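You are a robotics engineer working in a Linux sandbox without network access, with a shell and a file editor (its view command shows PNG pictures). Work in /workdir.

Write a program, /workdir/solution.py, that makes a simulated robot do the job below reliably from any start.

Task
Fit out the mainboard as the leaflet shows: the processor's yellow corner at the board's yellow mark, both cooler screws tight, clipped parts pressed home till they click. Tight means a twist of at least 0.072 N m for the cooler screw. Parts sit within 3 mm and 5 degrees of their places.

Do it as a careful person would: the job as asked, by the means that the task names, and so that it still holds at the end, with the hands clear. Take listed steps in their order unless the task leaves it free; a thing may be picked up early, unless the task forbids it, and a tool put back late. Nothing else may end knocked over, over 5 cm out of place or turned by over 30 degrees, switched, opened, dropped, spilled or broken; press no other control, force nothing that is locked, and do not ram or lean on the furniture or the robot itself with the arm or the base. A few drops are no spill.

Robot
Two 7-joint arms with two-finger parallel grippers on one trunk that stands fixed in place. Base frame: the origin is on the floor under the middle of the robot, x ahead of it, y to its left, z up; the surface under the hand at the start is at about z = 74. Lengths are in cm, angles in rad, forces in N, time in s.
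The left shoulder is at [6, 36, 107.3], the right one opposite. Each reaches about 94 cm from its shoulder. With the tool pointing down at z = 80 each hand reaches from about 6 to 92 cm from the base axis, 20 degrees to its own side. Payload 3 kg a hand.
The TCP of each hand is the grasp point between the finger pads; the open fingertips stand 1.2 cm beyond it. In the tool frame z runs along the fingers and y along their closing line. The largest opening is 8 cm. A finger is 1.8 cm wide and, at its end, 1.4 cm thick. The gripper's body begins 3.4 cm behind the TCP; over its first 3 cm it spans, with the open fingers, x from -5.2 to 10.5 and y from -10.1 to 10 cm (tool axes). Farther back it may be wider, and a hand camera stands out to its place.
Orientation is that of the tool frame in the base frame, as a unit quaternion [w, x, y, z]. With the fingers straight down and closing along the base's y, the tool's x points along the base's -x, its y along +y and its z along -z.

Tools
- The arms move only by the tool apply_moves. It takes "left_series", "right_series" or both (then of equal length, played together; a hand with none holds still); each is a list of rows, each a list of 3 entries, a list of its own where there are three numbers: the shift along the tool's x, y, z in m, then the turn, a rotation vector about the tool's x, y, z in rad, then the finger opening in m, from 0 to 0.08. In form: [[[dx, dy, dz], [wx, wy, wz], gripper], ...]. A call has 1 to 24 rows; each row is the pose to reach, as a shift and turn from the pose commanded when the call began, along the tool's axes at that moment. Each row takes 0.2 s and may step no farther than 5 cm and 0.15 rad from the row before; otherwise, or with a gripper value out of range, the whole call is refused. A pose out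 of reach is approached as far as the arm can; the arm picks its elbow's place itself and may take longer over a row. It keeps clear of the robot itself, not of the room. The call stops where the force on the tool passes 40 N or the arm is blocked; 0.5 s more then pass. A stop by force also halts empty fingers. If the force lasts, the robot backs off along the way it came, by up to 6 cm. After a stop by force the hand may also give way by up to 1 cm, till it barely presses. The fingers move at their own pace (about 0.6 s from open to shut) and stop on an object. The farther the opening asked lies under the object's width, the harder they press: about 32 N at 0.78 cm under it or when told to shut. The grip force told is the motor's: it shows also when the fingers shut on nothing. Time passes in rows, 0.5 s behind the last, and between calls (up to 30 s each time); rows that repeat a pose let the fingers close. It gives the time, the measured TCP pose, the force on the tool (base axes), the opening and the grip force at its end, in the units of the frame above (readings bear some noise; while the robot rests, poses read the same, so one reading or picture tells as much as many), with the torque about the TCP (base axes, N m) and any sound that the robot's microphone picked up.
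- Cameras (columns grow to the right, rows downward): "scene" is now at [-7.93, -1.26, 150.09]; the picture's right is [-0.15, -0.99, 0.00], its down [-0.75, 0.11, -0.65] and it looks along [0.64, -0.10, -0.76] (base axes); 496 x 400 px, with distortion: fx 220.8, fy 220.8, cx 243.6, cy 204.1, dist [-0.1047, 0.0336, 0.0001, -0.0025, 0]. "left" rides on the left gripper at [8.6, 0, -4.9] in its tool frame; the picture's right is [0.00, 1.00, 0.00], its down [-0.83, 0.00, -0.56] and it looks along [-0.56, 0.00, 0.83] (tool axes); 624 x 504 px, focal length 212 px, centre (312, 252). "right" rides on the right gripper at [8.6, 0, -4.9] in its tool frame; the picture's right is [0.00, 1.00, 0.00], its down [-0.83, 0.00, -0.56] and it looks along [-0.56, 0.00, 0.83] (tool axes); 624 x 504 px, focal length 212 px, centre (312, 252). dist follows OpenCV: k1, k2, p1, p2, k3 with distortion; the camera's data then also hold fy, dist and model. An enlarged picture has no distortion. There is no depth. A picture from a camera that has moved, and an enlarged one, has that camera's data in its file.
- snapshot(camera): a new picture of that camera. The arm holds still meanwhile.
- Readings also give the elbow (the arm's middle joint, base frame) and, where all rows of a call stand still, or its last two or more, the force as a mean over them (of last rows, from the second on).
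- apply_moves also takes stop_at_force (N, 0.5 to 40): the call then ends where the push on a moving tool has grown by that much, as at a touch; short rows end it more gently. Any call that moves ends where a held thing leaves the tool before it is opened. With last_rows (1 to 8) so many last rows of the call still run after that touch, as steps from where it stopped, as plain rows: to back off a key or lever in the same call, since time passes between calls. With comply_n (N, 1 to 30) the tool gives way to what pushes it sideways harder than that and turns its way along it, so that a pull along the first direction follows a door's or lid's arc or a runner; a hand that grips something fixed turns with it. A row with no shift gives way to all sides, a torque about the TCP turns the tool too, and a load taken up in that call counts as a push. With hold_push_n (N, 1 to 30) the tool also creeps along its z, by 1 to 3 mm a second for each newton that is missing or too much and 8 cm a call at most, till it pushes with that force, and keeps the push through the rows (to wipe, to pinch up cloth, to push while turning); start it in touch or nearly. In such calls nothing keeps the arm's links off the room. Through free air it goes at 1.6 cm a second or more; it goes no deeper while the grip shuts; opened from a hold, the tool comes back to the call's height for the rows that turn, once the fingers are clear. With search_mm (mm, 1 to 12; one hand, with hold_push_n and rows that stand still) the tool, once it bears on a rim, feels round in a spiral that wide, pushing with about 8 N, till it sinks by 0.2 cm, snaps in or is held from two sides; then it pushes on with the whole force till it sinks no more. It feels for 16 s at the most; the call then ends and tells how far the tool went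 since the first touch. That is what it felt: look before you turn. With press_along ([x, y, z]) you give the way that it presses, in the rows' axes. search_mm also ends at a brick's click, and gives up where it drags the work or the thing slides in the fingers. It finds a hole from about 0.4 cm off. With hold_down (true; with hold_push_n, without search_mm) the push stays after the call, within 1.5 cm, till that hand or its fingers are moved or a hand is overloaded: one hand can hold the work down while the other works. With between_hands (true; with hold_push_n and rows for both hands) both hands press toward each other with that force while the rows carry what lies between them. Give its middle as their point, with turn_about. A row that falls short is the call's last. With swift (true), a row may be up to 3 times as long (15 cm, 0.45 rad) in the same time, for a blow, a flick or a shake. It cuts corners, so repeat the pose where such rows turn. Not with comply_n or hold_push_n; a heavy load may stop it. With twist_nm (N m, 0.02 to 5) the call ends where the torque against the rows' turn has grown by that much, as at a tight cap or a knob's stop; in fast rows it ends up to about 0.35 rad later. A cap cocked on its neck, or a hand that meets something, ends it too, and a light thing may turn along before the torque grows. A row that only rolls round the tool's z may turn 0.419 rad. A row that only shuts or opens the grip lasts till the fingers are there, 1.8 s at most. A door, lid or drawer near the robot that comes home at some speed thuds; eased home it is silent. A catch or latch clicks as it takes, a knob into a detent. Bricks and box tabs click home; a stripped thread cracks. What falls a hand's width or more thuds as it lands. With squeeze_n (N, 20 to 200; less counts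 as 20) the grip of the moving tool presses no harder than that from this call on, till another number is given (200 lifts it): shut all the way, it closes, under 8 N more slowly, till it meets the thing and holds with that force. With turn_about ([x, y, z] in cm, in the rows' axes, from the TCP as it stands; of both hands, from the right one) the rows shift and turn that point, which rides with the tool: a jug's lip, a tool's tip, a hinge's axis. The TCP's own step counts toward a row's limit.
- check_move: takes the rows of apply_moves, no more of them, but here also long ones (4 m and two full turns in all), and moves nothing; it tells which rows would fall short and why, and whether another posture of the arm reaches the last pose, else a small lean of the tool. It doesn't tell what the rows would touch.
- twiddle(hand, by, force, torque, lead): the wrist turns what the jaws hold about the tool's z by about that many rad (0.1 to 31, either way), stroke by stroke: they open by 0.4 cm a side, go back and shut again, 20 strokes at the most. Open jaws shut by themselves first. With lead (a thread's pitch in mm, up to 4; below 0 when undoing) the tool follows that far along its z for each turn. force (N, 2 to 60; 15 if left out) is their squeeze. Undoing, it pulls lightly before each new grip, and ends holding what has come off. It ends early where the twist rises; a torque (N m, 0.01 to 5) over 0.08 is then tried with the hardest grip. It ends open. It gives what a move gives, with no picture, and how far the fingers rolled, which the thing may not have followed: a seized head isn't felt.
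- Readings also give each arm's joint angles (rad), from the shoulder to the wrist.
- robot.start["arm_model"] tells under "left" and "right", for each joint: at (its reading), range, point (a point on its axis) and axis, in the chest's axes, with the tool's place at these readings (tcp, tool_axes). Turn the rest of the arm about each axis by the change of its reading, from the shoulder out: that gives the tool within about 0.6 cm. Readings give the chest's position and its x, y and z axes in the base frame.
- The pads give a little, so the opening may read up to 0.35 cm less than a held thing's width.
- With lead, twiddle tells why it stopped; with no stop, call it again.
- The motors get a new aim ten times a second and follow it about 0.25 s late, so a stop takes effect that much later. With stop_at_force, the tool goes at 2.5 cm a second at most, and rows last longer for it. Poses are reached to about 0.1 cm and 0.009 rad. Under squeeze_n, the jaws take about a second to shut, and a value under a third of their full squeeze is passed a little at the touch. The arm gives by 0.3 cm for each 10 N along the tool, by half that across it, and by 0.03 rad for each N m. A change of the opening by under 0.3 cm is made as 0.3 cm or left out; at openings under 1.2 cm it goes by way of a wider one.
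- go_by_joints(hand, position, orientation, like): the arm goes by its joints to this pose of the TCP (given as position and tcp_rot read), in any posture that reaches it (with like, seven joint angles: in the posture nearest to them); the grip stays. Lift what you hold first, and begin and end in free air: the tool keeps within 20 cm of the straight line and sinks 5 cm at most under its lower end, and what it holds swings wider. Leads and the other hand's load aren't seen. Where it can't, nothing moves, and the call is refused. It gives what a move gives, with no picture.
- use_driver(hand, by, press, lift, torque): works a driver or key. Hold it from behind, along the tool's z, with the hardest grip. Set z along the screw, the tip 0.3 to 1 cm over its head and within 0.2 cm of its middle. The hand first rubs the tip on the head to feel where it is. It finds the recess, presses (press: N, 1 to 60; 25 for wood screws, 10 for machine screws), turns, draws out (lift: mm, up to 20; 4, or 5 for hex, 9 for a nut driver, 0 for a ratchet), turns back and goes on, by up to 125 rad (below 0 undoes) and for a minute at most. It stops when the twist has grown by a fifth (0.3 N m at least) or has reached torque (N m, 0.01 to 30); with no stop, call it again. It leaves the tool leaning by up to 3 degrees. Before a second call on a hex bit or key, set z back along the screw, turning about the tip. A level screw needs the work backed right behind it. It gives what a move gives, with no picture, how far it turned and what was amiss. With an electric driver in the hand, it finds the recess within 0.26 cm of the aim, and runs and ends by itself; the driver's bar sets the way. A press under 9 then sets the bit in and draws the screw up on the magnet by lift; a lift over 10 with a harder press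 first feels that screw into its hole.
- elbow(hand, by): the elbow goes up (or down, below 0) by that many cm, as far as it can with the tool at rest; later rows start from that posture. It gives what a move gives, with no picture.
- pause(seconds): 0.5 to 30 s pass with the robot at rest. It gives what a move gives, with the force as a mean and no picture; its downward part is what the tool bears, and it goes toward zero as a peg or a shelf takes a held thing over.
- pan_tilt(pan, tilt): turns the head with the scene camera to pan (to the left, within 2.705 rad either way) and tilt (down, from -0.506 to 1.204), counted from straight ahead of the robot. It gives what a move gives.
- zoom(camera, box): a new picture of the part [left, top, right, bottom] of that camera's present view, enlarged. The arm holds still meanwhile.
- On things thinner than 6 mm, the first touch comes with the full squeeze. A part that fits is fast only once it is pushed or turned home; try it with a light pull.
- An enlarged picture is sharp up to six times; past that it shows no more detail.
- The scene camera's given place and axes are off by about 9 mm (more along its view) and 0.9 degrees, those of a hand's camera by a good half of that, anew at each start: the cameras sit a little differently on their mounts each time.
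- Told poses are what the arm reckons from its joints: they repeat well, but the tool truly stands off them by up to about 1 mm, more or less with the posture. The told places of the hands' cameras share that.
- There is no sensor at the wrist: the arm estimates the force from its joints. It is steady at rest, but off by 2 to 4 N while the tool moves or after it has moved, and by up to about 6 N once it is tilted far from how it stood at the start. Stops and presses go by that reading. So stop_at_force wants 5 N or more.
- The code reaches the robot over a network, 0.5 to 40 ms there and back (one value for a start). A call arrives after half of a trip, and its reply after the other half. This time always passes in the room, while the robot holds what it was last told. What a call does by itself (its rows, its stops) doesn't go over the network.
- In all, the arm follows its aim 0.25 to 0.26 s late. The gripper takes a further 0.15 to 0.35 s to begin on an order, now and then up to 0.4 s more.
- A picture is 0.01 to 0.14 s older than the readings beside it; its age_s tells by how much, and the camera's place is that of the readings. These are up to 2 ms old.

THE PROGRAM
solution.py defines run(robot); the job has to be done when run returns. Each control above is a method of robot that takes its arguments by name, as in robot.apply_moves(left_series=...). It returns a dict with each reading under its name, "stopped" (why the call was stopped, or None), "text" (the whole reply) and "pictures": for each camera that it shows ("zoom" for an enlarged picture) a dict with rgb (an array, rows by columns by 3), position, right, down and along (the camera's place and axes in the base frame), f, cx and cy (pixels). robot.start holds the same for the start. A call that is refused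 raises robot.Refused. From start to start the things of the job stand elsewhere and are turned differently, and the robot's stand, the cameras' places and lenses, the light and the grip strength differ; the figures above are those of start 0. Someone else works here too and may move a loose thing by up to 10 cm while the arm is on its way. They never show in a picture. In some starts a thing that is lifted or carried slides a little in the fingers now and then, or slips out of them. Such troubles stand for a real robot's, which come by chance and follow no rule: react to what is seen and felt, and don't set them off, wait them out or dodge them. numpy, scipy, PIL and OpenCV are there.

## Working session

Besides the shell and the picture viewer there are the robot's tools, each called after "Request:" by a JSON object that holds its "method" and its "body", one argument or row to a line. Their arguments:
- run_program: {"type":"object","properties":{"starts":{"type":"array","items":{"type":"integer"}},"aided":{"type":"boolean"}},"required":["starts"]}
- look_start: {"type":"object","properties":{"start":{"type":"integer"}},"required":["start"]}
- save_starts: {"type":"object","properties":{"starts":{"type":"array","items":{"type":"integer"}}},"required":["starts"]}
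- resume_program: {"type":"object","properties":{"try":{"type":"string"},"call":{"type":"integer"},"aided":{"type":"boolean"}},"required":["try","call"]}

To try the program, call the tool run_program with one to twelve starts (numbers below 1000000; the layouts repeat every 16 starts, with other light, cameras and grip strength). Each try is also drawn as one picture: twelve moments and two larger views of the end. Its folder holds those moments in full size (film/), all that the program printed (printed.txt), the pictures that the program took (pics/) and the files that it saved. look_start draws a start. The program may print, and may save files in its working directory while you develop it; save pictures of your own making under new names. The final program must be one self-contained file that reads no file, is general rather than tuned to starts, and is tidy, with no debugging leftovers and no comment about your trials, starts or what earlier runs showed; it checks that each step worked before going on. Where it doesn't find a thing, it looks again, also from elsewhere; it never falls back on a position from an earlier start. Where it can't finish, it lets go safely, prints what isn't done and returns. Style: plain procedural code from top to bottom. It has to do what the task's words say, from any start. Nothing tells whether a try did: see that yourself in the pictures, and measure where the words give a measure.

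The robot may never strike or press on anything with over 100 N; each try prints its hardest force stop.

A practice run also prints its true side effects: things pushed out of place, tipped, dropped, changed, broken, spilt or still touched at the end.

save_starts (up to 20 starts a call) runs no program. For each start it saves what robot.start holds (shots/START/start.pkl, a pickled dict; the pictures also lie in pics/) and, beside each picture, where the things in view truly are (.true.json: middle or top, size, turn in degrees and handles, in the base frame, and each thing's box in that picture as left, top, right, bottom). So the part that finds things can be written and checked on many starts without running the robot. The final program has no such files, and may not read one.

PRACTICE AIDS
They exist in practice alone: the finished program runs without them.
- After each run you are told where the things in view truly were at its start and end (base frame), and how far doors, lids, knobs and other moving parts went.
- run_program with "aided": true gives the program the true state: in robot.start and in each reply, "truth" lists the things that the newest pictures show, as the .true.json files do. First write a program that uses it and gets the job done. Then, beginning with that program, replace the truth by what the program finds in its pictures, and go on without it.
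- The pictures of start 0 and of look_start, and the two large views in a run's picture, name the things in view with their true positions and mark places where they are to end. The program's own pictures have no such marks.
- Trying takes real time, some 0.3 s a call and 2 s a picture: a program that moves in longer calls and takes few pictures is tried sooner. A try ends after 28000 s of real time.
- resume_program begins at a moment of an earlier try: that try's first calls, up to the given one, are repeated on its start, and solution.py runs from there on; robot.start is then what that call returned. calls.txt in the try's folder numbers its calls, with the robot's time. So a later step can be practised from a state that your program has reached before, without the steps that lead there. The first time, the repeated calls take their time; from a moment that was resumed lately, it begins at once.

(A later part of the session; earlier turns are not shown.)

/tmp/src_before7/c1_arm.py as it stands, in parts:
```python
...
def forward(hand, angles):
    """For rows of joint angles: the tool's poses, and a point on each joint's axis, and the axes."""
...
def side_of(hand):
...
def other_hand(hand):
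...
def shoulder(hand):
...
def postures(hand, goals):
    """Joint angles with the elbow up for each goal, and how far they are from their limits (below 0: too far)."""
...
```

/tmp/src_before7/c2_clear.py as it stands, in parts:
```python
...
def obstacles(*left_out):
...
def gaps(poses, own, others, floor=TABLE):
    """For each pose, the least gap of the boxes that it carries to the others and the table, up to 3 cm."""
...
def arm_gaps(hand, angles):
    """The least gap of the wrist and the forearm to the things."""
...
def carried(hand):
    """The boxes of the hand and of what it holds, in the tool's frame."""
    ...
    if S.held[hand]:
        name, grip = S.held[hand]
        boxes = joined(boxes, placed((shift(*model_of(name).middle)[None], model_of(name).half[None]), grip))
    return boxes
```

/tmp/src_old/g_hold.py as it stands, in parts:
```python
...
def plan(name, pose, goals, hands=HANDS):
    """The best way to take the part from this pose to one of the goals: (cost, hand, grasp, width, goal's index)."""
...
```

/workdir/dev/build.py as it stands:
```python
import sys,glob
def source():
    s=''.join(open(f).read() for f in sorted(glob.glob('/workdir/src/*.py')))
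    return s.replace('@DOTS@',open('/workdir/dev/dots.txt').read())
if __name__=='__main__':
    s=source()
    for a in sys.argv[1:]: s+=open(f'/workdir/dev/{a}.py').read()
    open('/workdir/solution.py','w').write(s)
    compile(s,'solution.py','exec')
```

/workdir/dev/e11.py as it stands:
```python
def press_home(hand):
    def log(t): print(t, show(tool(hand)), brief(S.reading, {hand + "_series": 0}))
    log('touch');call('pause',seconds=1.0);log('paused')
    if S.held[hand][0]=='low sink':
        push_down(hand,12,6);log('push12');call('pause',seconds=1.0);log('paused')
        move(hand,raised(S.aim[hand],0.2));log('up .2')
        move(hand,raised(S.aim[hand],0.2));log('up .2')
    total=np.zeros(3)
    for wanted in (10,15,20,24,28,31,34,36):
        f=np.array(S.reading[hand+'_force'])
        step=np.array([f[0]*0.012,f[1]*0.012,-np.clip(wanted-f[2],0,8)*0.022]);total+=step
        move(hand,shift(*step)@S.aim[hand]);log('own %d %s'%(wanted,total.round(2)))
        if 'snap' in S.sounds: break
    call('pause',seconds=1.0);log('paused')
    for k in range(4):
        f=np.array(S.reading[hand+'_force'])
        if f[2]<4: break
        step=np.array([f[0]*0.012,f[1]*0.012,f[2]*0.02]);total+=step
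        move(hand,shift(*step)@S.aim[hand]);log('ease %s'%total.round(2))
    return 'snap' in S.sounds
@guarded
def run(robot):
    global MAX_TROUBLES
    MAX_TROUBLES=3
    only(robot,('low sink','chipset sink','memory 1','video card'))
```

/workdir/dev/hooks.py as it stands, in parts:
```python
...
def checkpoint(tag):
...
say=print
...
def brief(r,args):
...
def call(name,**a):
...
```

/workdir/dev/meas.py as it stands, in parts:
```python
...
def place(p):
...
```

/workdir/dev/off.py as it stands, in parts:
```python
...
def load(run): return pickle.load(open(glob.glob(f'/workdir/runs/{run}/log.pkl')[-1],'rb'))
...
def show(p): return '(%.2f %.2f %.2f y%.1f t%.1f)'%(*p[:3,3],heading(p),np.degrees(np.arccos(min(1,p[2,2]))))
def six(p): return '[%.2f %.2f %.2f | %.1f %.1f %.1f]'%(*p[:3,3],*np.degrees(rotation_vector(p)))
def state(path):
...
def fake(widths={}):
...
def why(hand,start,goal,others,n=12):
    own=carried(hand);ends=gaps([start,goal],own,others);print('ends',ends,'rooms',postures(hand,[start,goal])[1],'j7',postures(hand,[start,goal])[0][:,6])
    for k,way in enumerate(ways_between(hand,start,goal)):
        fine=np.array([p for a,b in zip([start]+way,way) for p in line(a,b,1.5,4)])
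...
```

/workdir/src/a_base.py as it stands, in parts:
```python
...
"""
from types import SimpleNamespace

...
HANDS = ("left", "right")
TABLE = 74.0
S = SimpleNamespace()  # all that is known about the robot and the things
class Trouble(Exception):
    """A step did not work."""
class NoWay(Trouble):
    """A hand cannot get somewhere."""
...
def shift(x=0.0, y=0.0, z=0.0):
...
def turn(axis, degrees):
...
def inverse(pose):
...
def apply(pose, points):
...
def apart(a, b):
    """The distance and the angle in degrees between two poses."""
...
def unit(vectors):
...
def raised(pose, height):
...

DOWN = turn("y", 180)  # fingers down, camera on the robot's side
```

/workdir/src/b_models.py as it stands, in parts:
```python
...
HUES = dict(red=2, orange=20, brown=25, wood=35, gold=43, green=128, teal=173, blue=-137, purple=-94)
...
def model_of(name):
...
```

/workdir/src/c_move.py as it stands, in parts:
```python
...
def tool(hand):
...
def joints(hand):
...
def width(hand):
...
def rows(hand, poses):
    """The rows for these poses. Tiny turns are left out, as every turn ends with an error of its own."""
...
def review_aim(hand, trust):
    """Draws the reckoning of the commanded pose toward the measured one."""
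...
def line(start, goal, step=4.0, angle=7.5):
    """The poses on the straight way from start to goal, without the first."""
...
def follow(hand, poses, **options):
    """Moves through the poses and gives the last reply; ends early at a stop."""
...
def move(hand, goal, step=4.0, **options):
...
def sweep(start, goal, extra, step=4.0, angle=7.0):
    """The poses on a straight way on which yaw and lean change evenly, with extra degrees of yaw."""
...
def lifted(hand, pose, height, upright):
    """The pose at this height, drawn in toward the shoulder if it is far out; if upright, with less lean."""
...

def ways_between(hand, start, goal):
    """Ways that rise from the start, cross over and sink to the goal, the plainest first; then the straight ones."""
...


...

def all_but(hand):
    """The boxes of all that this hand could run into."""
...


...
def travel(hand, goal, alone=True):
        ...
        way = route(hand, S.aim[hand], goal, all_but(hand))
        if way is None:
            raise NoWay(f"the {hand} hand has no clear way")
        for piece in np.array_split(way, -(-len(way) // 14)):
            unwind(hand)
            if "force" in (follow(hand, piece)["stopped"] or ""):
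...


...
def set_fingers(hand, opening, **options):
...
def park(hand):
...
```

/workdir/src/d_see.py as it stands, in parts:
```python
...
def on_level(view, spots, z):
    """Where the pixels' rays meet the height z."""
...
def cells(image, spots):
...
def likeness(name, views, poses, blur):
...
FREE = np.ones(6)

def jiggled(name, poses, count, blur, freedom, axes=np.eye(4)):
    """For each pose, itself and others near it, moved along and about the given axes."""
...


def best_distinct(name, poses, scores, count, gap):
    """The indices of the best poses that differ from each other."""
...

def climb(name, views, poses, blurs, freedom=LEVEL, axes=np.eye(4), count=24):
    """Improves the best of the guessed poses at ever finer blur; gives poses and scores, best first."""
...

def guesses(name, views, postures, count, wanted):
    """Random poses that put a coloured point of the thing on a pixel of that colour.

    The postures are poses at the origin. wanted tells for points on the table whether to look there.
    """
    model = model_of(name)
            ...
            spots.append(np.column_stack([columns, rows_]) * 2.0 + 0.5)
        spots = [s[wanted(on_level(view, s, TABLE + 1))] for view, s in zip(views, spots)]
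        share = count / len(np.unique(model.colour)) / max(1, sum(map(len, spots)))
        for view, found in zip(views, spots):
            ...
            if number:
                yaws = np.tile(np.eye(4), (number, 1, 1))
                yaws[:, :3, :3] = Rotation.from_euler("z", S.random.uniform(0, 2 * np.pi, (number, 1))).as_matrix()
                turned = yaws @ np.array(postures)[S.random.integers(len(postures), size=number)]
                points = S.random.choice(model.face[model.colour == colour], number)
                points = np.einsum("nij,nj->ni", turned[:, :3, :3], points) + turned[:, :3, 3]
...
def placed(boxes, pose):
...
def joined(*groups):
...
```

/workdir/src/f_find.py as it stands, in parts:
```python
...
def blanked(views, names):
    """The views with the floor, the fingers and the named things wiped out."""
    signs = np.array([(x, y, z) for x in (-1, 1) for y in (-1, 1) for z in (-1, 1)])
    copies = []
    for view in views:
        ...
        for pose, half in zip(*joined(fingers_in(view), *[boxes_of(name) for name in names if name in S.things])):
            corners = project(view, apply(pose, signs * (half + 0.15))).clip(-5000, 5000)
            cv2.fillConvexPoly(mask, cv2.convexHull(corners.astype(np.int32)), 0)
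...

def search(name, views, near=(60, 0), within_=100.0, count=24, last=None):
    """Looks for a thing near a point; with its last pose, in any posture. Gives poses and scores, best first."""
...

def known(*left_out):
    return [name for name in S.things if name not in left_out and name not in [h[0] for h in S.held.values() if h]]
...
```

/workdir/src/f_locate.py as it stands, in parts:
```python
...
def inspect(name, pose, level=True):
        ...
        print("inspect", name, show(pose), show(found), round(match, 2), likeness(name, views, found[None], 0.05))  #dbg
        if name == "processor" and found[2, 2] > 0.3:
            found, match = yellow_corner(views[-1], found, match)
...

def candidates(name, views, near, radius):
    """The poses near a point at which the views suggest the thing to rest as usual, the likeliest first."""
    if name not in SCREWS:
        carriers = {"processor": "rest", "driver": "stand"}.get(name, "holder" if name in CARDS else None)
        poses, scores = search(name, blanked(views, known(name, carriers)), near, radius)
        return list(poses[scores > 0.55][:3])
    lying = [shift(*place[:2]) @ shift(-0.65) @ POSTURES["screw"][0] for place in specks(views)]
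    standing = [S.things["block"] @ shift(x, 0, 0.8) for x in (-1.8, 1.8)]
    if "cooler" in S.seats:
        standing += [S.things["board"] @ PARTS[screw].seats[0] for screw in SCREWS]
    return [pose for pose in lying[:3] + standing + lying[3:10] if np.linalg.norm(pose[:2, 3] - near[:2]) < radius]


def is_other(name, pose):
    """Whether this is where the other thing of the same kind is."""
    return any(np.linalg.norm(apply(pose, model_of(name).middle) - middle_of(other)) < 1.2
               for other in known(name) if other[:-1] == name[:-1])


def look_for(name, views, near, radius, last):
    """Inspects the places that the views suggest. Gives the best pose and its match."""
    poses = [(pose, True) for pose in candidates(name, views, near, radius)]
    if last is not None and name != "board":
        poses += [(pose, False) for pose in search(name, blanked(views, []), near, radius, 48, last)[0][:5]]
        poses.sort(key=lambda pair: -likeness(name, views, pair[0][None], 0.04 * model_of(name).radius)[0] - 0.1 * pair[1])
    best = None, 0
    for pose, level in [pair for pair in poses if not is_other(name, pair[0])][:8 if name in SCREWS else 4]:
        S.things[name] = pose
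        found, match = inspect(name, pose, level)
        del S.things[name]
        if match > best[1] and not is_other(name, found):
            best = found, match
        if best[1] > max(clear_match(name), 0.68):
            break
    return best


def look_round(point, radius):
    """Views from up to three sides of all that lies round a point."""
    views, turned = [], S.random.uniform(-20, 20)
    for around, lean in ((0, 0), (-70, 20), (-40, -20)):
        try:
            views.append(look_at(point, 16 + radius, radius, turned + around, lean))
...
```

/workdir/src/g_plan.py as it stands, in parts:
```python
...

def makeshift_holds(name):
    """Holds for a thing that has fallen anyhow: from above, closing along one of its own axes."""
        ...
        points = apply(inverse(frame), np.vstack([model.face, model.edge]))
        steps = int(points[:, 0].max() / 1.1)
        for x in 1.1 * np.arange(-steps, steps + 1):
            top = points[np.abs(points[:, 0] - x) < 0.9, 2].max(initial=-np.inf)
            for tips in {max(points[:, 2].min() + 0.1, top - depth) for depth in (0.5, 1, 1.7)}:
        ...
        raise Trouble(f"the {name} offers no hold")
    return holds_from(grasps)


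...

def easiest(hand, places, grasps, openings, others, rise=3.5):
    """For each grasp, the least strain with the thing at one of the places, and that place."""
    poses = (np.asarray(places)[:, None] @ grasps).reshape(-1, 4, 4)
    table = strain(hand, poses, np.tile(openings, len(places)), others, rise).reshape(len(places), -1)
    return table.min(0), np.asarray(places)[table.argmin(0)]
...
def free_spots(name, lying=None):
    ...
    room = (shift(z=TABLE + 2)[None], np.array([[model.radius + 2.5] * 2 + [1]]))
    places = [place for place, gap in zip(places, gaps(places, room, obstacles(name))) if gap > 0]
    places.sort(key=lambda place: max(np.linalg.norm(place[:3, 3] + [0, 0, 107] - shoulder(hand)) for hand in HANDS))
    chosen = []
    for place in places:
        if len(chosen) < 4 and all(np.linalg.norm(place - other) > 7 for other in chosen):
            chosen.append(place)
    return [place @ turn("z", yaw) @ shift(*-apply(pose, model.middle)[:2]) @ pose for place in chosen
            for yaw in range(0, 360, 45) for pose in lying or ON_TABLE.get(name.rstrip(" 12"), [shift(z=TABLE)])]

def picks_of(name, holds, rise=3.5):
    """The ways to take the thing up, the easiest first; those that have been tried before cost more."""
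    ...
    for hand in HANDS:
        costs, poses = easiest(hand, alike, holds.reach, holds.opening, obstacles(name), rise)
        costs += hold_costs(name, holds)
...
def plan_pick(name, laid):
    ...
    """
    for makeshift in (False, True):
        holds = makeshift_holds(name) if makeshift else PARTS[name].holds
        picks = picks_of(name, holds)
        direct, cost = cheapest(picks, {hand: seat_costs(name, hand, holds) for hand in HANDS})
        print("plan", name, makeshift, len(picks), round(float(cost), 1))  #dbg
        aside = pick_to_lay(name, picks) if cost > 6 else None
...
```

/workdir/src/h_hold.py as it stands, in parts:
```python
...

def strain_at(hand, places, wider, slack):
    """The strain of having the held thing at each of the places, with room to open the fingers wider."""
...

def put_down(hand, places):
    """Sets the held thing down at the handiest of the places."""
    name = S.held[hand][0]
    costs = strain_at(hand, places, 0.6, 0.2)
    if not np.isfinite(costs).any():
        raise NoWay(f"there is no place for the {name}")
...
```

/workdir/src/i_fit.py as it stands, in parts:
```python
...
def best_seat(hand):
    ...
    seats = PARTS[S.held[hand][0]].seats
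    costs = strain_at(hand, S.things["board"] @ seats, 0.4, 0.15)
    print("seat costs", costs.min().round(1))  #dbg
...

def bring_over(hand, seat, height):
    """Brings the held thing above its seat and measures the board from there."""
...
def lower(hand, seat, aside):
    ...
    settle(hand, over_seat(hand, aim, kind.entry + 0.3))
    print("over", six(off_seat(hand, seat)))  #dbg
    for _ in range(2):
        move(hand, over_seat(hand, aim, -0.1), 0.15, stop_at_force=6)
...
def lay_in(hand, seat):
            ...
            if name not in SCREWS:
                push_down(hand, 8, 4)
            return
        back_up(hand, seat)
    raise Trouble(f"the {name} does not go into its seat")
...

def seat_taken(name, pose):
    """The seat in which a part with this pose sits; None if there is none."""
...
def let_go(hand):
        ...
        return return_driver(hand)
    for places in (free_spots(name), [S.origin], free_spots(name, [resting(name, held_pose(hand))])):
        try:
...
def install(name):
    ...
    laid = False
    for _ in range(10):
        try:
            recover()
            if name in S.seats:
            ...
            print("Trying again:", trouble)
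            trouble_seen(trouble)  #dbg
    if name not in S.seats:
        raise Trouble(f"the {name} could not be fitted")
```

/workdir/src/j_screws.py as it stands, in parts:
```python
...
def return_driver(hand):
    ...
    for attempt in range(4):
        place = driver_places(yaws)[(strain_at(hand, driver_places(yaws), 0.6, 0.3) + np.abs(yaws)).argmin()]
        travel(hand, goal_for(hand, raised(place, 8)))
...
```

```bash
cd /workdir; python3 - <<'E'
import re
p='src/c_move.py';s=open(p).read()
a=s.index('def ways_between');b=s.index('def all_but')
s=s[:a]+'''def plain_ways(hand, start, goal):
    """Ways that rise from the start, cross over and sink to the goal, the lowest first; then the straight ones."""
    base = max(start[2, 3], goal[2, 3])
    leaning = max(start[2, 2], goal[2, 2]) > -0.94
    for height in [base + rise for rise in (0, 3, 7, 12, 19, 28) if base + rise < 116]:
        for upright in (False, True)[:1 + leaning]:
            first, last = lifted(hand, start, height, upright), lifted(hand, goal, height, upright)
            for extra in (0, 360, -360):
                way = (sweep(start, first, 0, 3) if height > start[2, 3] else []) + sweep(first, last, extra)
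                yield way + (sweep(last, goal, 0, 2.5) if height > goal[2, 3] else [])
    for extra in (0, 360, -360):
        yield sweep(start, goal, extra)


def detours(hand, start, goal):
    """Ways by random places near both ends, between which the joints turn evenly; the shortest first."""
    ways, random = [], np.random.default_rng(0)
    for wide in np.linspace(2, 20, 250):
        first, last = (raised(end, random.choice([0, 3, 7])) @ shift(z=-random.choice([0, 0, 5])) for end in (start, goal))
        stops = [shift(*random.normal(size=2) * wide, abs(random.normal()) * wide)
                 @ lifted(hand, end, end[2, 3] + random.uniform(0, 10), random.random() < 0.7) for end in (first, last)]
        ways.append([first, *stops, last])
    angles, room = postures(hand, np.reshape(ways, (-1, 4, 4)))
    for stops, turns in [(way, a) for way, a, r in zip(ways, angles.reshape(-1, 4, 7), room.reshape(-1, 4))
                         if r.min() > -0.02 and r[1:3].min() > 0.1]:
        steps = np.vstack([np.linspace(a, b, 2 + int(np.abs(b - a).sum() / 0.15))[1:] for a, b in zip(turns, turns[1:])])
        poses = [start, stops[0], *forward(hand, steps[:-1])[0], stops[-1], goal]
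        yield [pose for a, b in zip(poses, poses[1:]) for pose in line(a, b)]


def route(hand, start, goal, others):
    """A way to the goal that the arm can go and that keeps clear; None if there is none."""
    own = carried(hand)
    ends = gaps([start, goal], own, others)
    for way in chain(plain_ways(hand, start, goal), detours(hand, start, goal)):
        fine = np.array([p for a, b in zip([start] + way, way) for p in line(a, b, 1.5, 4)])
        leeway = [end + 0.3 * np.linalg.norm(fine[:, :2, 3] - pose[:2, 3], axis=1) - 0.15
                  for end, pose in zip(ends, (start, goal))]
        if (gaps(fine, own, others) < np.minimum(np.min(leeway, 0), 1.5)).any():
            continue
        angles, room = postures(hand, [start] + way)
        angles[0, 6] = joints(hand)[6] if abs(angles[0, 6] - joints(hand)[6]) > 3 else angles[0, 6]
        if (room[2:] > -0.02).all() and np.abs(np.diff(angles[:, 6])).max() < 2.5 \\
                and (arm_gaps(hand, angles) > 0).all():
            return way
    return None


'''+s[b:]
s=s.replace('''        if way is None:
            raise NoWay(f"the {hand} hand has no clear way")''','''        if way is None:
            S.noway = hand, goal, joints(hand), {h: width(h) for h in HANDS}  #dbg
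            checkpoint("noway")  #dbg
            raise NoWay(f"the {hand} hand has no clear way")''')
open(p,'w').write(s)
p='src/a_base.py';s=open(p).read()
s=s.replace('from types import','from itertools import chain\nfrom types import');open(p,'w').write(s)
p='src/c2_clear.py';s=open(p).read()
s=s.replace('''        name, grip = S.held[hand]
        boxes = joined(boxes, placed((shift(*model_of(name).middle)[None], model_of(name).half[None]), grip))
''','''        model, grip = model_of(S.held[hand][0]), S.held[hand][1]
        outline = model.boxes if len(model.boxes[0]) < 8 else (shift(*model.middle)[None], model.half[None])
        boxes = joined(boxes, placed(outline, grip))
''');open(p,'w').write(s)
E
sed -i 's/enumerate(ways_between(hand,start,goal))/enumerate(plain_ways(hand,start,goal))/' dev/off.py
cat >> /tmp/x.py <<'E'
def tryr(hand,start,goal):
    t=time.time();w=route(hand,start,goal,all_but(hand));print('route',hand,w and (len(w),round(max(p[2,3] for p in w))),round(time.time()-t,1));return w
tryr(taker,S.aim[taker],over_seat(taker,seat,2.4))
S.aim[giver]=tool(giver);S.aim[giver]=pose@inverse(pickle.load(open('/workdir/runs/038_start179/state_meeting_822.pkl','rb'))[-1]['held']['right'][1])@shift(z=-8);fake({'left':2.1})
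tryr(giver,S.aim[giver],shift(48,-52,106)@DOWN)
print=lambda *a,_p=print:_p(*a) if 'plan' not in str(a[0]) else 0
for r in (179,182,183,185,187):
    state(f'038_start{r}/state_screw_2_*.pkl');S.held=dict.fromkeys(HANDS);fake();plan=plan_driver();h=plan.hand
    S.aim[other_hand(h)]=shift(48,-52*side_of(h),106)@DOWN
    S.aim[h]=raised(plan.pose@plan.hold.grasp,8);S.held[h]='driver',inverse(plan.hold.grasp);fake({h:4.2});home=S.aim[h]
    for n in SCREWS:
        heads = PARTS[n].seats @ shift(z=1.35);head = heads[strain_at(h, S.things["board"] @ heads, 0, 0).argmin()]
        g=over_seat(h,head,4);tryr(h,S.aim[h],g);S.aim[h]=g;fake({h:4.2})
    tryr(h,S.aim[h],home)
E
sed -i 's/^print(.giver park.);why.*//; s/;print(.taker.);why.*//' /tmp/x.py; python3 /tmp/x.py
```

```text
(57.90 24.23 83.91 y-138.2 t63.6) {'board': '(51.92 -14.44 75.60 y0.7 t0.0)', 'stand': '(74.43 -54.07 74.00 y-84.7 t0.0)', 'holder': '(52.61 -43.64 74.00 y-75.7 t0.0)', 'leaflet': '(79.84 -17.23 74.40 y-2.1 t30.0)'}
route left (109, 104) 4.6
route right (24, 106) 0.2
route right (17, 105) 0.0
route right (3, 101) 0.0
route right (18, 105) 0.0
route right (14, 105) 0.0
route right (3, 101) 0.0
route right (33, 118) 0.3
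route right (40, 121) 0.4
route right (3, 101) 0.0
route right (34, 119) 0.3
route right (15, 105) 0.1
route right (7, 101) 0.0
route right (17, 105) 0.1
route right (28, 105) 0.1
route right (5, 101) 0.0
route right (24, 105) 0.1
```

```bash
cd /workdir; cat > /tmp/x.py <<'E'
exec(open('/workdir/dev/off.py').read())
L=load('038_start185');l=[l for l in L if l['call']==491][0]
state('038_start185/state_meeting_478.pkl');S.held={'left':None,'right':('screw 2',inverse(l['view'].tool)@l['pose'])};fake({'right':0.78})
h='right';print(six(inverse(S.held[h][1])@DOWN),show(S.things['board']))
P=goal_for(h,S.things['board']@PARTS['screw 2'].seats)
g=hand_gaps(P,np.full(48,1.18),obstacles());a,r=postures(h,P);print(g.round(2),r.round(2))
S.held[h]=None;H=PARTS['screw 2'].holds;c=taking_costs('screw 2',h)
for k in np.argsort(c)[:12]: print(six(H.grasp[k]@DOWN),c[k].round(2),H.cost[k].round(2))
E
python3 /tmp/x.py; cat runs/038_start1*/debug.txt | grep -E "inspect" | awk '{n=$3; if($4!~/^\(/) n=n" "$4; gsub(/ [12]$/,"",n); l=$NF; gsub(/[][]/,"",l); m=$(NF-1); if(m>0.6){ if(!(n in mn)||l<mn[n]) mn[n]=l; s[n]+=l; c[n]++; sm[n]+=m}} END{for(n in c) print n,c[n],"min like",mn[n],"mean",s[n]/c[n],"match",sm[n]/c[n]}'
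```

```text
[0.11 0.02 2.08 | 14.7 1.8 179.2] (72.96 -0.95 75.56 y-89.9 t0.0)
[ 0.   -0.18 -0.3  -0.37 -0.46 -0.61 -0.67 -0.71 -0.75 -0.81 -0.8  -0.75 -0.65 -0.75 -0.8  -0.79 -0.79 -0.79 -0.7  -0.58 -0.43 -0.24 -0.03  0.   -0.08 -0.11 -0.15 -0.22
 -0.41 -0.56 -0.69 -0.74 -0.74 -0.74 -0.74 -0.74 -0.65 -0.74 -0.73 -0.73 -0.68 -0.63 -0.59 -0.55 -0.47 -0.42 -0.15  0.13] [ -7.67 -37.9   -0.8   -1.78  -2.04  -2.28  -2.52  -2.75  -2.96  -3.16  -3.32  -3.47  -3.58  -3.66  -3.72  -3.73  -3.72  -3.67  -3.59  -3.48  -3.34  -3.27  -3.2   -3.
  -2.65  -2.31  -2.07  -1.81  -1.26  -1.25  -0.45  -0.69   0.13   0.23   0.29   0.34   0.37   0.39   0.4    0.41   0.4    0.39   0.37   0.34   0.3    0.24   0.15  -1.32]
[-0.16 0.00 2.11 | 0.0 -10.0 0.0] 2.55 0.67
[0.16 0.00 2.11 | -15.7 0.0 -179.3] 2.55 0.67
[0.10 0.00 2.22 | 0.0 -20.0 0.0] 3.99 1.47
[-0.10 0.00 2.22 | -31.3 0.0 -177.3] 3.99 1.47
[-0.10 0.00 2.22 | 0.0 20.0 0.0] 4.17 1.47
[0.10 0.00 2.22 | 31.3 -0.0 -177.3] 4.17 1.47
[-0.45 0.00 2.12 | 0.0 -0.0 0.0] inf 0.14
[0.00 0.00 2.12 | 0.0 -0.0 0.0] inf 0.0
[-0.16 0.00 2.11 | 15.7 -0.0 -179.3] inf 0.67
[0.28 0.00 2.18 | 0.0 -10.0 0.0] inf 0.8
[0.28 0.00 2.18 | 15.7 -0.0 -179.3] inf 0.8
[0.16 0.00 2.11 | 0.0 10.0 0.0] inf 0.67
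network card 4 min like 1.015 mean 1.04275 match 0.78
cooler 12 min like 1.078 mean 1.15258 match 0.835833
processor 22 min like 0.668 mean 1.02832 match 0.835455
fan 5 min like 1.106 mean 1.1624 match 0.934
driver 12 min like 1.136 mean 1.235 match 0.674167
chipset sink 8 min like 1.339 mean 1.42325 match 0.9225
drive sink 10 min like 1.18 mean 1.2643 match 0.925
frame 13 min like 1.46 mean 1.53931 match 0.938462
memory 8 min like 1.049 mean 1.20887 match 0.74375
low sink 9 min like 1.361 mean 1.42467 match 0.893333
tall sink 8 min like 1.338 mean 1.441 match 0.93625
screw 50 min like 0.653 mean 0.84638 match 0.7654
video card 14 min like 1.326 mean 1.39521 match 0.746429
```

```bash
cd /workdir; python3 - <<'E'
def sub(p,*pairs):
    p='src/'+p+'.py';s=open(p).read()
    for a,b in zip(pairs[::2],pairs[1::2]):
        assert s.count(a)==1,(p,a,s.count(a))
        s=s.replace(a,b)
    open(p,'w').write(s)
def between(p,a,b,new):
    p='src/'+p+'.py';s=open(p).read();i=s.index(a);j=s.index(b,i) if b else len(s)
    open(p,'w').write(s[:i]+new+s[j:])
open('dev/ed.py','w').write('''def sub(p,*pairs):
    p='/workdir/src/'+p+'.py';s=open(p).read()
    for a,b in zip(pairs[::2],pairs[1::2]):
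        assert s.count(a)==1,(p,a,s.count(a))
        s=s.replace(a,b)
    open(p,'w').write(s)
def between(p,a,b,new):
    p='/workdir/src/'+p+'.py';s=open(p).read();i=s.index(a);j=s.index(b,i) if b else len(s)
    open(p,'w').write(s[:i]+new+s[j:])
''')
between('c_move','def detours','def route','''def detours(hand, start, goal):
    """Ways by random places near both ends, between which the joints turn evenly; the shortest first."""
    stops, random = [], np.random.default_rng(0)
    for wide in np.linspace(2, 15, 250):
        ends = [raised(end, random.choice([0, 3, 7])) @ shift(z=-random.choice([0, 0, 5])) for end in (start, goal)]
        stops += [ends[0]] + [shift(*random.normal(size=2) * wide, abs(random.normal()) * wide)
                              @ lifted(hand, end, end[2, 3] + random.uniform(0, 10), random.random() < 0.7)
                              for end in ends] + [ends[1]]
    angles, room = (values.reshape(250, 4, -1) for values in postures(hand, stops))
    turning = np.abs(np.diff(angles, axis=1)).sum(2)
    for k in np.argsort(turning.sum(1)):
        if room[k].min() > -0.02 and room[k, 1:3].min() > 0.1:
            steps = np.vstack([np.linspace(*angles[k, leg:leg + 2], 2 + int(turning[k, leg] / 0.15))[1:]
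                               for leg in range(3)])
            poses = [start, stops[4 * k], *forward(hand, steps[:-1])[0], stops[4 * k + 3], goal]
            yield [pose for a, b in zip(poses, poses[1:]) for pose in line(a, b)]


''')
between('d_see','def jiggled','def best_distinct','''def jiggled(name, poses, count, blur, freedom):
    """For each pose, itself and others near it."""
    model = model_of(name)
    steps = S.random.normal(size=(len(poses), count, 6)) * freedom * np.repeat([blur, 1.3 * blur / model.radius], 3)
    steps[:, 0] = 0
    turns = Rotation.from_rotvec(steps[..., 3:].reshape(-1, 3)).as_matrix()
    result = np.repeat(poses[:, None], count, 1)
    middles = result[..., :3, :3] @ model.middle + result[..., :3, 3] + steps[..., :3]
    result[..., :3, :3] = turns.reshape(len(poses), count, 3, 3) @ result[..., :3, :3]
    result[..., :3, 3] = middles - result[..., :3, :3] @ model.middle
    return result


def relief(name):
    """Two maps of the height of all other things, a mm to a cell: with their outlines drawn in, and drawn out."""
    corners = [apply(pose, CORNERS * half) for pose, half in zip(*obstacles(name))]
    maps = np.full((2, 1200, 1600), TABLE, np.float32)
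    for heights, rank in zip(maps, (4, 7)):
        for top, k in sorted((np.sort(points[:, 2])[rank], k) for k, points in enumerate(corners)):
            if TABLE < top < TABLE + 8:
                cv2.fillConvexPoly(heights, cv2.convexHull(np.int32(corners[k][:, 1::-1] * 10 + [800, 0])), top)
    return cv2.erode(cv2.dilate(maps[0], np.ones((3, 3))), np.ones((7, 7))), cv2.dilate(maps[1], np.ones((3, 3)))


def clearance(name, poses, heights):
    """How far the thing in each pose is above a map of heights."""
    edge = model_of(name).edge
    points = edge[::len(edge) // 120] @ poses[:, :3, :3].transpose(0, 2, 1) + poses[:, None, :3, 3]
    return (points[..., 2] - heights[cells(heights, points[..., 1::-1] * 10 + [800, 0])]).min(1)


def misfit(name, poses, maps):
    """How far the thing in each pose would be sunk into the things under it, or float above them."""
    sunk, afloat = -clearance(name, poses, maps[0]), clearance(name, poses, maps[1])
    return np.clip(np.maximum(sunk - 0.15, afloat - 0.25), 0, 1)


''')
between('d_see','def climb','def guesses','''def climb(name, views, poses, blurs, freedom=LEVEL, count=24, maps=None):
    """Improves the best of the guessed poses at ever finer blur; gives poses and scores, best first.

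    With maps of the relief, the thing has to rest on that.
    """
    def rated(poses, blur):
        return likeness(name, views, poses, blur) - (misfit(name, poses, maps) if maps else 0)

    scores = rated(poses, blurs[0])
    for blur in blurs:
        poses = poses[best_distinct(name, poses, scores, count, 2.5 * blur)]
        for scale in (1, 0.7, 0.5, 0.35):
            near = jiggled(name, poses, 6 + 6 * int(np.count_nonzero(freedom)), blur * scale, freedom)
            scores = rated(near.reshape(-1, 4, 4), blur).reshape(near.shape[:2])
            poses, scores = near[np.arange(len(near)), scores.argmax(1)], scores.max(1)
        count = max(4, count // 2)
    order = best_distinct(name, poses, scores, count, 2.5 * blurs[-1])
    return poses[order], scores[order]


def swung(postures, count, yaws):
    """That many of the postures, taken at random and turned about the vertical by the yaws."""
    turns = np.tile(np.eye(4), (count, 1, 1))
    turns[:, :3, :3] = Rotation.from_euler("z", yaws[:, None]).as_matrix()
    return turns @ np.array(postures)[S.random.integers(len(postures), size=count)]


''')
sub('d_see','''                yaws = np.tile(np.eye(4), (number, 1, 1))
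                yaws[:, :3, :3] = Rotation.from_euler("z", S.random.uniform(0, 2 * np.pi, (number, 1))).as_matrix()
                turned = yaws @ np.array(postures)[S.random.integers(len(postures), size=number)]
''','''                turned = swung(postures, S.random.uniform(0, 2 * np.pi, number))
''','''def swung(postures, count, yaws):
    """That many of the postures, taken at random and turned about the vertical by the yaws."""
    turns = np.tile(np.eye(4), (count, 1, 1))''','''def swung(postures, yaws):
    """For each of the yaws, one of the postures, taken at random and turned about the vertical."""
    turns = np.tile(np.eye(4), (len(yaws), 1, 1))''','size=count)]','size=len(yaws))]')
sub('a_base','''DOWN = turn("y", 180)  # fingers down, camera on the robot's side
''','''DOWN = turn("y", 180)  # fingers down, camera on the robot's side
CORNERS = np.array([(x, y, z) for x in (-1, 1) for y in (-1, 1) for z in (-1, 1)])
''')
sub('f_find','''    signs = np.array([(x, y, z) for x in (-1, 1) for y in (-1, 1) for z in (-1, 1)])
''','','signs * (half','CORNERS * (half')
between('f_find','def search','def known','''def search(name, views, near=(60, 0), radius=100.0, count=24):
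    """Looks near a point for a thing that rests as usual. Gives poses and scores, best first."""
    poses = guesses(name, views, POSTURES.get(name.rstrip(" 12"), [shift(z=TABLE)]), 6000, near, radius)
    if name == "leaflet":
        poses = poses[(poses[:, 1, 1] > 0.7) & (poses[:, 0, 3] > near[0] - 22)]  # it faces the robot
    if not len(poses):
        return poses, np.zeros(0)
    blurs = blurs_for(name, views, poses[:, :3, 3].mean(0), 0.14 * model_of(name).radius)
    return climb(name, views, poses, blurs, count=count)


def search_fallen(name, views, near, radius, last):
    """Looks near a point for a thing that may have landed anyhow. Gives poses, best first."""
    model, maps, postures = model_of(name), relief(name), tumbled(name, last)
    colours = set(model.colour) & set(range(len(HUES)))
    views = blanked(views, [other for other in known("board") if colours & set(model_of(other).colour)])
    below = np.vstack([swung(postures, S.random.uniform(0, 2 * np.pi, 20000)),
                       swung([resting(name, last)], S.random.normal(0, 0.3, 10000))])
    below[:, :2, 3] += near[:2] + S.random.normal(size=(len(below), 2)) * S.random.uniform(0.5, 5, (len(below), 1))
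    below[:, 2, 3] -= clearance(name, below, maps[0])
    poses = guesses(name, views, postures, 100000, near, radius)
    poses = np.vstack([below, poses[misfit(name, poses, maps) < 0.3][:40000]])
    return climb(name, views, poses, blurs_for(name, views, near, 0.14 * model.radius), FREE, 64, maps)[0]


''')
sub('d_see','''def guesses(name, views, postures, count, wanted):
    """Random poses that put a coloured point of the thing on a pixel of that colour.

    The postures are poses at the origin. wanted tells for points on the table whether to look there.
    """''','''def guesses(name, views, postures, count, near, radius):
    """Random poses near a point that put a coloured point of the thing on a pixel of that colour."""''',
'''        spots = [s[wanted(on_level(view, s, TABLE + 1))] for view, s in zip(views, spots)]
''','''        spots = [s[np.hypot(*(on_level(view, s, TABLE + 1)[:, :2] - near[:2]).T) < radius]
                 for view, s in zip(views, spots)]
''')
sub('f_find','poses[misfit(name, poses, maps) < 0.3][:40000]','S.random.permutation(poses[misfit(name, poses, maps) < 0.3])[:40000]')
sub('f_locate','''        if name == "processor" and found[2, 2] > 0.3:''','''        match = min(match, likeness(name, views, found[None], 0.05)[0])
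        if name == "processor" and found[2, 2] > 0.3:''')
between('f_locate','def candidates','def is_other','''def candidates(name, views, near, radius):
    """The poses near a point at which the views suggest the thing to rest as usual, the likeliest first."""
    if name not in SCREWS:
        carriers = {"processor": "rest", "driver": "stand"}.get(name, "holder" if name in CARDS else None)
        poses, scores = search(name, blanked(views, known(name, carriers)), near, radius)
        return list(poses[scores > 0.55][:3])
    lying = [shift(*place[:2]) @ shift(-0.65) @ POSTURES["screw"][0] for place in specks(views)]
    standing = [S.things["block"] @ shift(x, 0, 0.8) for x in (-1.8, 1.8)]
    return [pose for pose in lying[:3] + standing + lying[3:10] if np.linalg.norm(pose[:2, 3] - near[:2]) < radius]


def near_seats(name, near, radius):
    """The poses near a point in which the part would lie if it had fallen onto a seat for its kind."""
    seats = [S.things["board"] @ PARTS[other].seats[0] for other in PARTS if other[:-1] == name[:-1]]
    return [raised(seat, 0.2 * PARTS[name].clips) for seat in seats if np.linalg.norm(seat[:2, 3] - near[:2]) < radius]


''')
between('f_locate','def look_for','def look_round','''def look_for(name, views, near, radius, last):
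    """Inspects the places that the views suggest. Gives the best pose and its match."""
    usual, fallen, best = candidates(name, views, near, radius), [], (None, 0)
    poses = usual
    if last is not None and name != "board":
        usual += near_seats(name, near, radius)
        fallen = list(search_fallen(name, views, near, radius, last)[:6])
        scores = likeness(name, views, np.array(usual + fallen), 0.04 * model_of(name).radius)
        scores[:len(usual)] += 0.3 if name in SCREWS else 0.1
        poses = [(usual + fallen)[k] for k in np.argsort(-scores)]
    for pose in [pose for pose in poses if not is_other(name, pose)][:8 if name in SCREWS else 4]:
        S.things[name], level = pose, any(pose is other for other in usual)
        found, match = inspect(name, pose, level)
        del S.things[name]
        match -= 0 if level else misfit(name, found[None], relief(name))[0]
        if match > best[1] and not is_other(name, found):
            best = found, match
        if best[1] > max(clear_match(name), 0.68):
            break
    return best


''')
E
grep -n "search(\|axes" src/f_*.py src/d_see.py | grep -v "^src/d_see.py.*axes" | cut -c1-160
```

```text
src/f_find.py:84:def search(name, views, near=(60, 0), radius=100.0, count=24):
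src/f_find.py:115:    sticks = search("memory", blanked(views, known()), count=64)[0]
src/f_find.py:151:        poses, scores = search(name, blanked(views, known(name, "holder" if name == "video card" else "")), *region)
src/f_find.py:167:    poses = search(name, blanked(views, ["board"] + alike), middle_of(name), 12 + radius)[0]
src/f_locate.py:57:            guess = [*search(name, blanked(views, known(name)), target, 2.5)[0], pose][0]
src/f_locate.py:73:        poses, scores = search(name, blanked(views, known(name, carriers)), near, radius)
src/f_locate.py:151:    boards = search("board", blanked(views, []))[0]
```

```bash
cd /workdir; python3 - <<'E'
exec(open('dev/ed.py').read())
between('i_fit','def press_home','def seat_taken','''def press_home(hand):
    """Pushes down ever harder till the clips snap, and eases off again; tells whether they did."""
    for _ in range(14):
        if "snap" in S.sounds or S.reading[hand + "_force"][2] - S.idle[2] > 31:
            break
        bear_down(hand, 34)
        print("push", show(tool(hand)), brief(S.reading, {hand + "_series": 0}))  #dbg
    ease_off(hand)
    return "snap" in S.sounds


def clip_in(hand, seat):
    """Presses a part home till it clicks; where it catches, feels round for the way in."""
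    name, S.sounds = S.held[hand][0], ""
    for attempt, aside in enumerate(0.09 * ROUND_ABOUT[:6]):
        entered = lower(hand, seat, aside)
        if attempt and not entered:
            push_down(hand, 14, 4, search_mm=4)
            print("searched", six(off_seat(hand, seat)), brief(S.reading, {hand + "_series": 0}))  #dbg
        if (entered or attempt) and press_home(hand) or "snap" in S.sounds:
            return
        if entered and (attempt > 1 or tool(hand)[2, 2] > -0.96):
            release(hand, obstacles())
            raise Trouble(f"the {name} has to be gripped anew to be pressed home")
        back_up(hand, seat)
    raise Trouble(f"the {name} does not click home")


''')
sub('i_fit','''def bring_over(''','''def bear_down(hand, force):
    """Takes a step toward pressing with this force, and straight down, although the arm gives slantwise."""
    felt = S.reading[hand + "_force"] - S.idle
    down = 0.04 * np.clip(force - felt[2], -20, 7)
    inward = unit((shoulder(hand) - tool(hand)[:3, 3])[:2])
    move(hand, shift(*(0.007 * felt[:2] + 0.15 * down * inward), -down) @ S.aim[hand])


def ease_off(hand):
    """Takes the push off what the hand bears on."""
    for _ in range(5):
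        if S.reading[hand + "_force"][2] - S.idle[2] > 4:
            bear_down(hand, 0)
    print("eased", brief(S.reading, {hand + "_series": 0}))  #dbg


def bring_over(''','''    print("over", six(off_seat(hand, seat)))  #dbg
''','''    S.idle = np.array(S.reading[hand + "_force"])
    print("over", six(off_seat(hand, seat)))  #dbg
''','''                push_down(hand, 8, 4)
''','''                push_down(hand, 8, 4)
                ease_off(hand)
''','strain_at(hand, S.things["board"] @ seats, 0.4, 0.15)','strain_at(hand, S.things["board"] @ seats, 0.4)',
'''    for places in (free_spots(name), [S.origin], free_spots(name, [resting(name, held_pose(hand))])):''',
'''    for places in (free_spots(name), S.origin, free_spots(name, [resting(name, held_pose(hand))])):''',
'''            trouble_seen(trouble)  #dbg
''','''            trouble_seen(trouble)  #dbg
            if attempt % 3 == 2 and name in known(*S.seats):
                S.lost[name] = S.things.pop(name)  # perhaps something else has been taken for it
''','''    for _ in range(10):
        try:
            recover()''','''    for attempt in range(10):
        try:
            recover()''')
sub('i_fit','free_spots(name), S.origin,','free_spots(name), [S.origin],')
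between('h_hold','def strain_at','def put_down','''def strain_at(hand, places, wider):
    """The strain of having the held thing at each of the places, with room to open the fingers wider.

    If there is no other way, the fingers may brush against things.
    """
    poses = goal_for(hand, np.reshape(places, (-1, 4, 4)))
    for slack in (0, 0.15, 0.3):
        costs = strain(hand, poses, np.full(len(poses), width(hand) + wider), obstacles(), slack=slack)
        if np.isfinite(costs).any():
            break
    return costs


''')
sub('h_hold','''    costs = strain_at(hand, places, 0.6, 0.2)
''','''    costs = strain_at(hand, places, 0.6) + [apart(place, held_pose(hand))[0] / 100 for place in places]
''')
sub('j_screws','@ heads, 0, 0)','@ heads, 0)','driver_places(yaws), 0.6, 0.3)','driver_places(yaws), 0.6)')
between('g_plan','    places = [place for place, gap in zip(places, gaps','    chosen = []','''    costs = [max(np.linalg.norm(place[:2, 3] - shoulder(hand)[:2]) for hand in HANDS) - 2 * gap
             + 0.25 * np.linalg.norm(place[:2, 3] - middle_of(name)[:2]) if gap > 0 else np.inf
             for place, gap in zip(places, gaps(places, room, obstacles(name), -np.inf))]
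''')
sub('g_plan','''    for place in places:
        if len(chosen) < 4 and all(np.linalg.norm(place - other) > 7 for other in chosen):
            chosen.append(place)
''','''    for k in np.argsort(costs)[:np.isfinite(costs).sum()]:
        if len(chosen) < 4 and all(np.linalg.norm(places[k] - other) > 7 for other in chosen):
            chosen.append(places[k])
''','''        steps = int(points[:, 0].max() / 1.1)
        for x in 1.1 * np.arange(-steps, steps + 1):
''','''        step = min(model.radius / 3, 1.1)
        count = int((points[:, 0].max() + 0.5) / step)
        for x in step * np.arange(-count, count + 1):
''','def makeshift_holds(name):','def makeshift_holds(name, play=0.8):','    return holds_from(grasps)\n','    return holds_from(grasps, play=play)\n',
'def easiest(hand, places, grasps, openings, others, rise=3.5):','def easiest(hand, places, grasps, openings, others, rise=3.5, slack=0.0):',
'np.tile(openings, len(places)), others, rise)','np.tile(openings, len(places)), others, rise, slack)',
'def picks_of(name, holds, rise=3.5):','def picks_of(name, holds, rise=3.5, slack=0.0):','obstacles(name), rise)','obstacles(name), rise, slack)',
'''    for makeshift in (False, True):
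        holds = makeshift_holds(name) if makeshift else PARTS[name].holds
        picks = picks_of(name, holds)
''','''    for play, slack in ((None, 0), (0.8, 0), (0.4, 0.15)):
        holds = makeshift_holds(name, play) if play else PARTS[name].holds
        picks = picks_of(name, holds, slack=slack)
''','print("plan", name, makeshift,','print("plan", name, play,')
E
cat > dev/e12.py <<'E'
# drop campaign: every named part is let fall once at a random point of its carry
_rng=np.random.default_rng(int(_tm.time()*1000)%100000);_due={};_travel0=travel;_pick0=pick;MAX_TROUBLES=99
def let_fall(hand,rest_):
    name=S.held[hand][0];print('DROP',name,show(held_pose(hand)))
    S.opening[hand]=min(8,width(hand)+1.2)
    call('apply_moves',**{hand+'_series':rows(hand,(list(rest_)+[rest_[-1]]*4)[:4])});review_aim(hand,0)
    move(hand,raised(tool(hand),3)) if not check_none(hand) else 0
def check_none(hand):
    h=S.held[hand];S.held[hand]=None;move(hand,tool(hand)@shift(z=-3));set_fingers(hand,0);S.lost[h[0]]=S.dropped;S.things.pop(h[0],None)
    raise Trouble('DROPPED '+h[0])
def travel(hand,goal,alone=True):
    name=S.held[hand] and S.held[hand][0]
    if name and _due.get(name):
        _due[name]-=1
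        if not _due[name]:
            if alone: park(other_hand(hand))
            way=route(hand,S.aim[hand],goal,all_but(hand))
            if way:
                k=min(len(way)-1,int(_rng.uniform(0.15,1.1)*len(way)))
                if k: follow(hand,way[:k])
                S.dropped=way[min(k+1,len(way)-1)]@S.held[hand][1]
                let_fall(hand,way[k:])
    return _travel0(hand,goal,alone)
_ts0=trouble_seen;_cnt={}
def trouble_seen(t):
    _cnt.setdefault(S.now,[]).append('%d %s'%(S.calls,str(t)[-42:]));checkpoint('trouble') if 'DROPPED' not in str(t) else 0
    if len(_cnt[S.now])>=5: raise Enough
def campaign(robot,names,due):
    start_up(robot);S.now='ready';get_ready();out=[]
    for name in names:
        if name in SCREWS+('fan',) and 'cooler' not in S.seats or name=='cooler' and 'processor' not in S.seats: continue
        S.now=name;_due[name]=due(name);c=S.calls
        try: install(name)
        except (Enough,Trouble): pass
        T=_cnt.get(name,[])
        if name not in S.seats or len(T)>1: say(name,'OK' if name in S.seats else 'FAILED',c,[t for t in T if 'DROPPED' not in t][:3])
        checkpoint(name)
        if any(S.held.values()): clear_hands()
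    clear_hands();say(S.calls,'done',len(S.seats))
@guarded
def run(robot):
    campaign(robot,[n for n in PARTS if n not in CARDS],lambda n:_rng.integers(1,3) if n in SCREWS else 1)
E
python3 dev/lint.py; python3 dev/build.py hooks e12; sed -i 's/from types import/from types import/' dev/t8.py; timeout 550 python3 dev/t8b.py 1 3 9 11 14
```

```text
undefined set()
unused {'__firstlineno__', '_os', '__qualname__', '__doc__', 'restore', '__static_attributes__', '__module__'}
S ['aim', 'arms', 'balance', 'calls', 'chest', 'doubt', 'held', 'in_stand', 'lost', 'models', 'mount', 'opening', 'origin', 'plain', 'random', 'reading', 'resting', 'robot', 'seats', 'sounds', 'survey', 'table_edge', 'things', 'tight', 'tried', 'troubles', 'truth']
long [1395, 1732, 2311, 2315, 2326, 2340, 2351, 2354, 2359]
1 chipset sink: l lean12; driver r lean0; video card: r lean51
3 tall sink: l lean12; drive sink: r lean12; chipset sink: r lean12; driver r lean0; fan: l lean24; memory 1: r lean12; memory 2: r lean12
9 low sink: l lean12; chipset sink: l lean12; screw 2: l ASIDE lean0; driver r lean24; fan: l lean36; video card: r ASIDE lean0
11 low sink: l lean12; chipset sink: l lean12; cooler: l ASIDE lean36; driver r lean24
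14 chipset sink: l lean12; cooler: l lean24; driver r lean24; video card: r lean28
```

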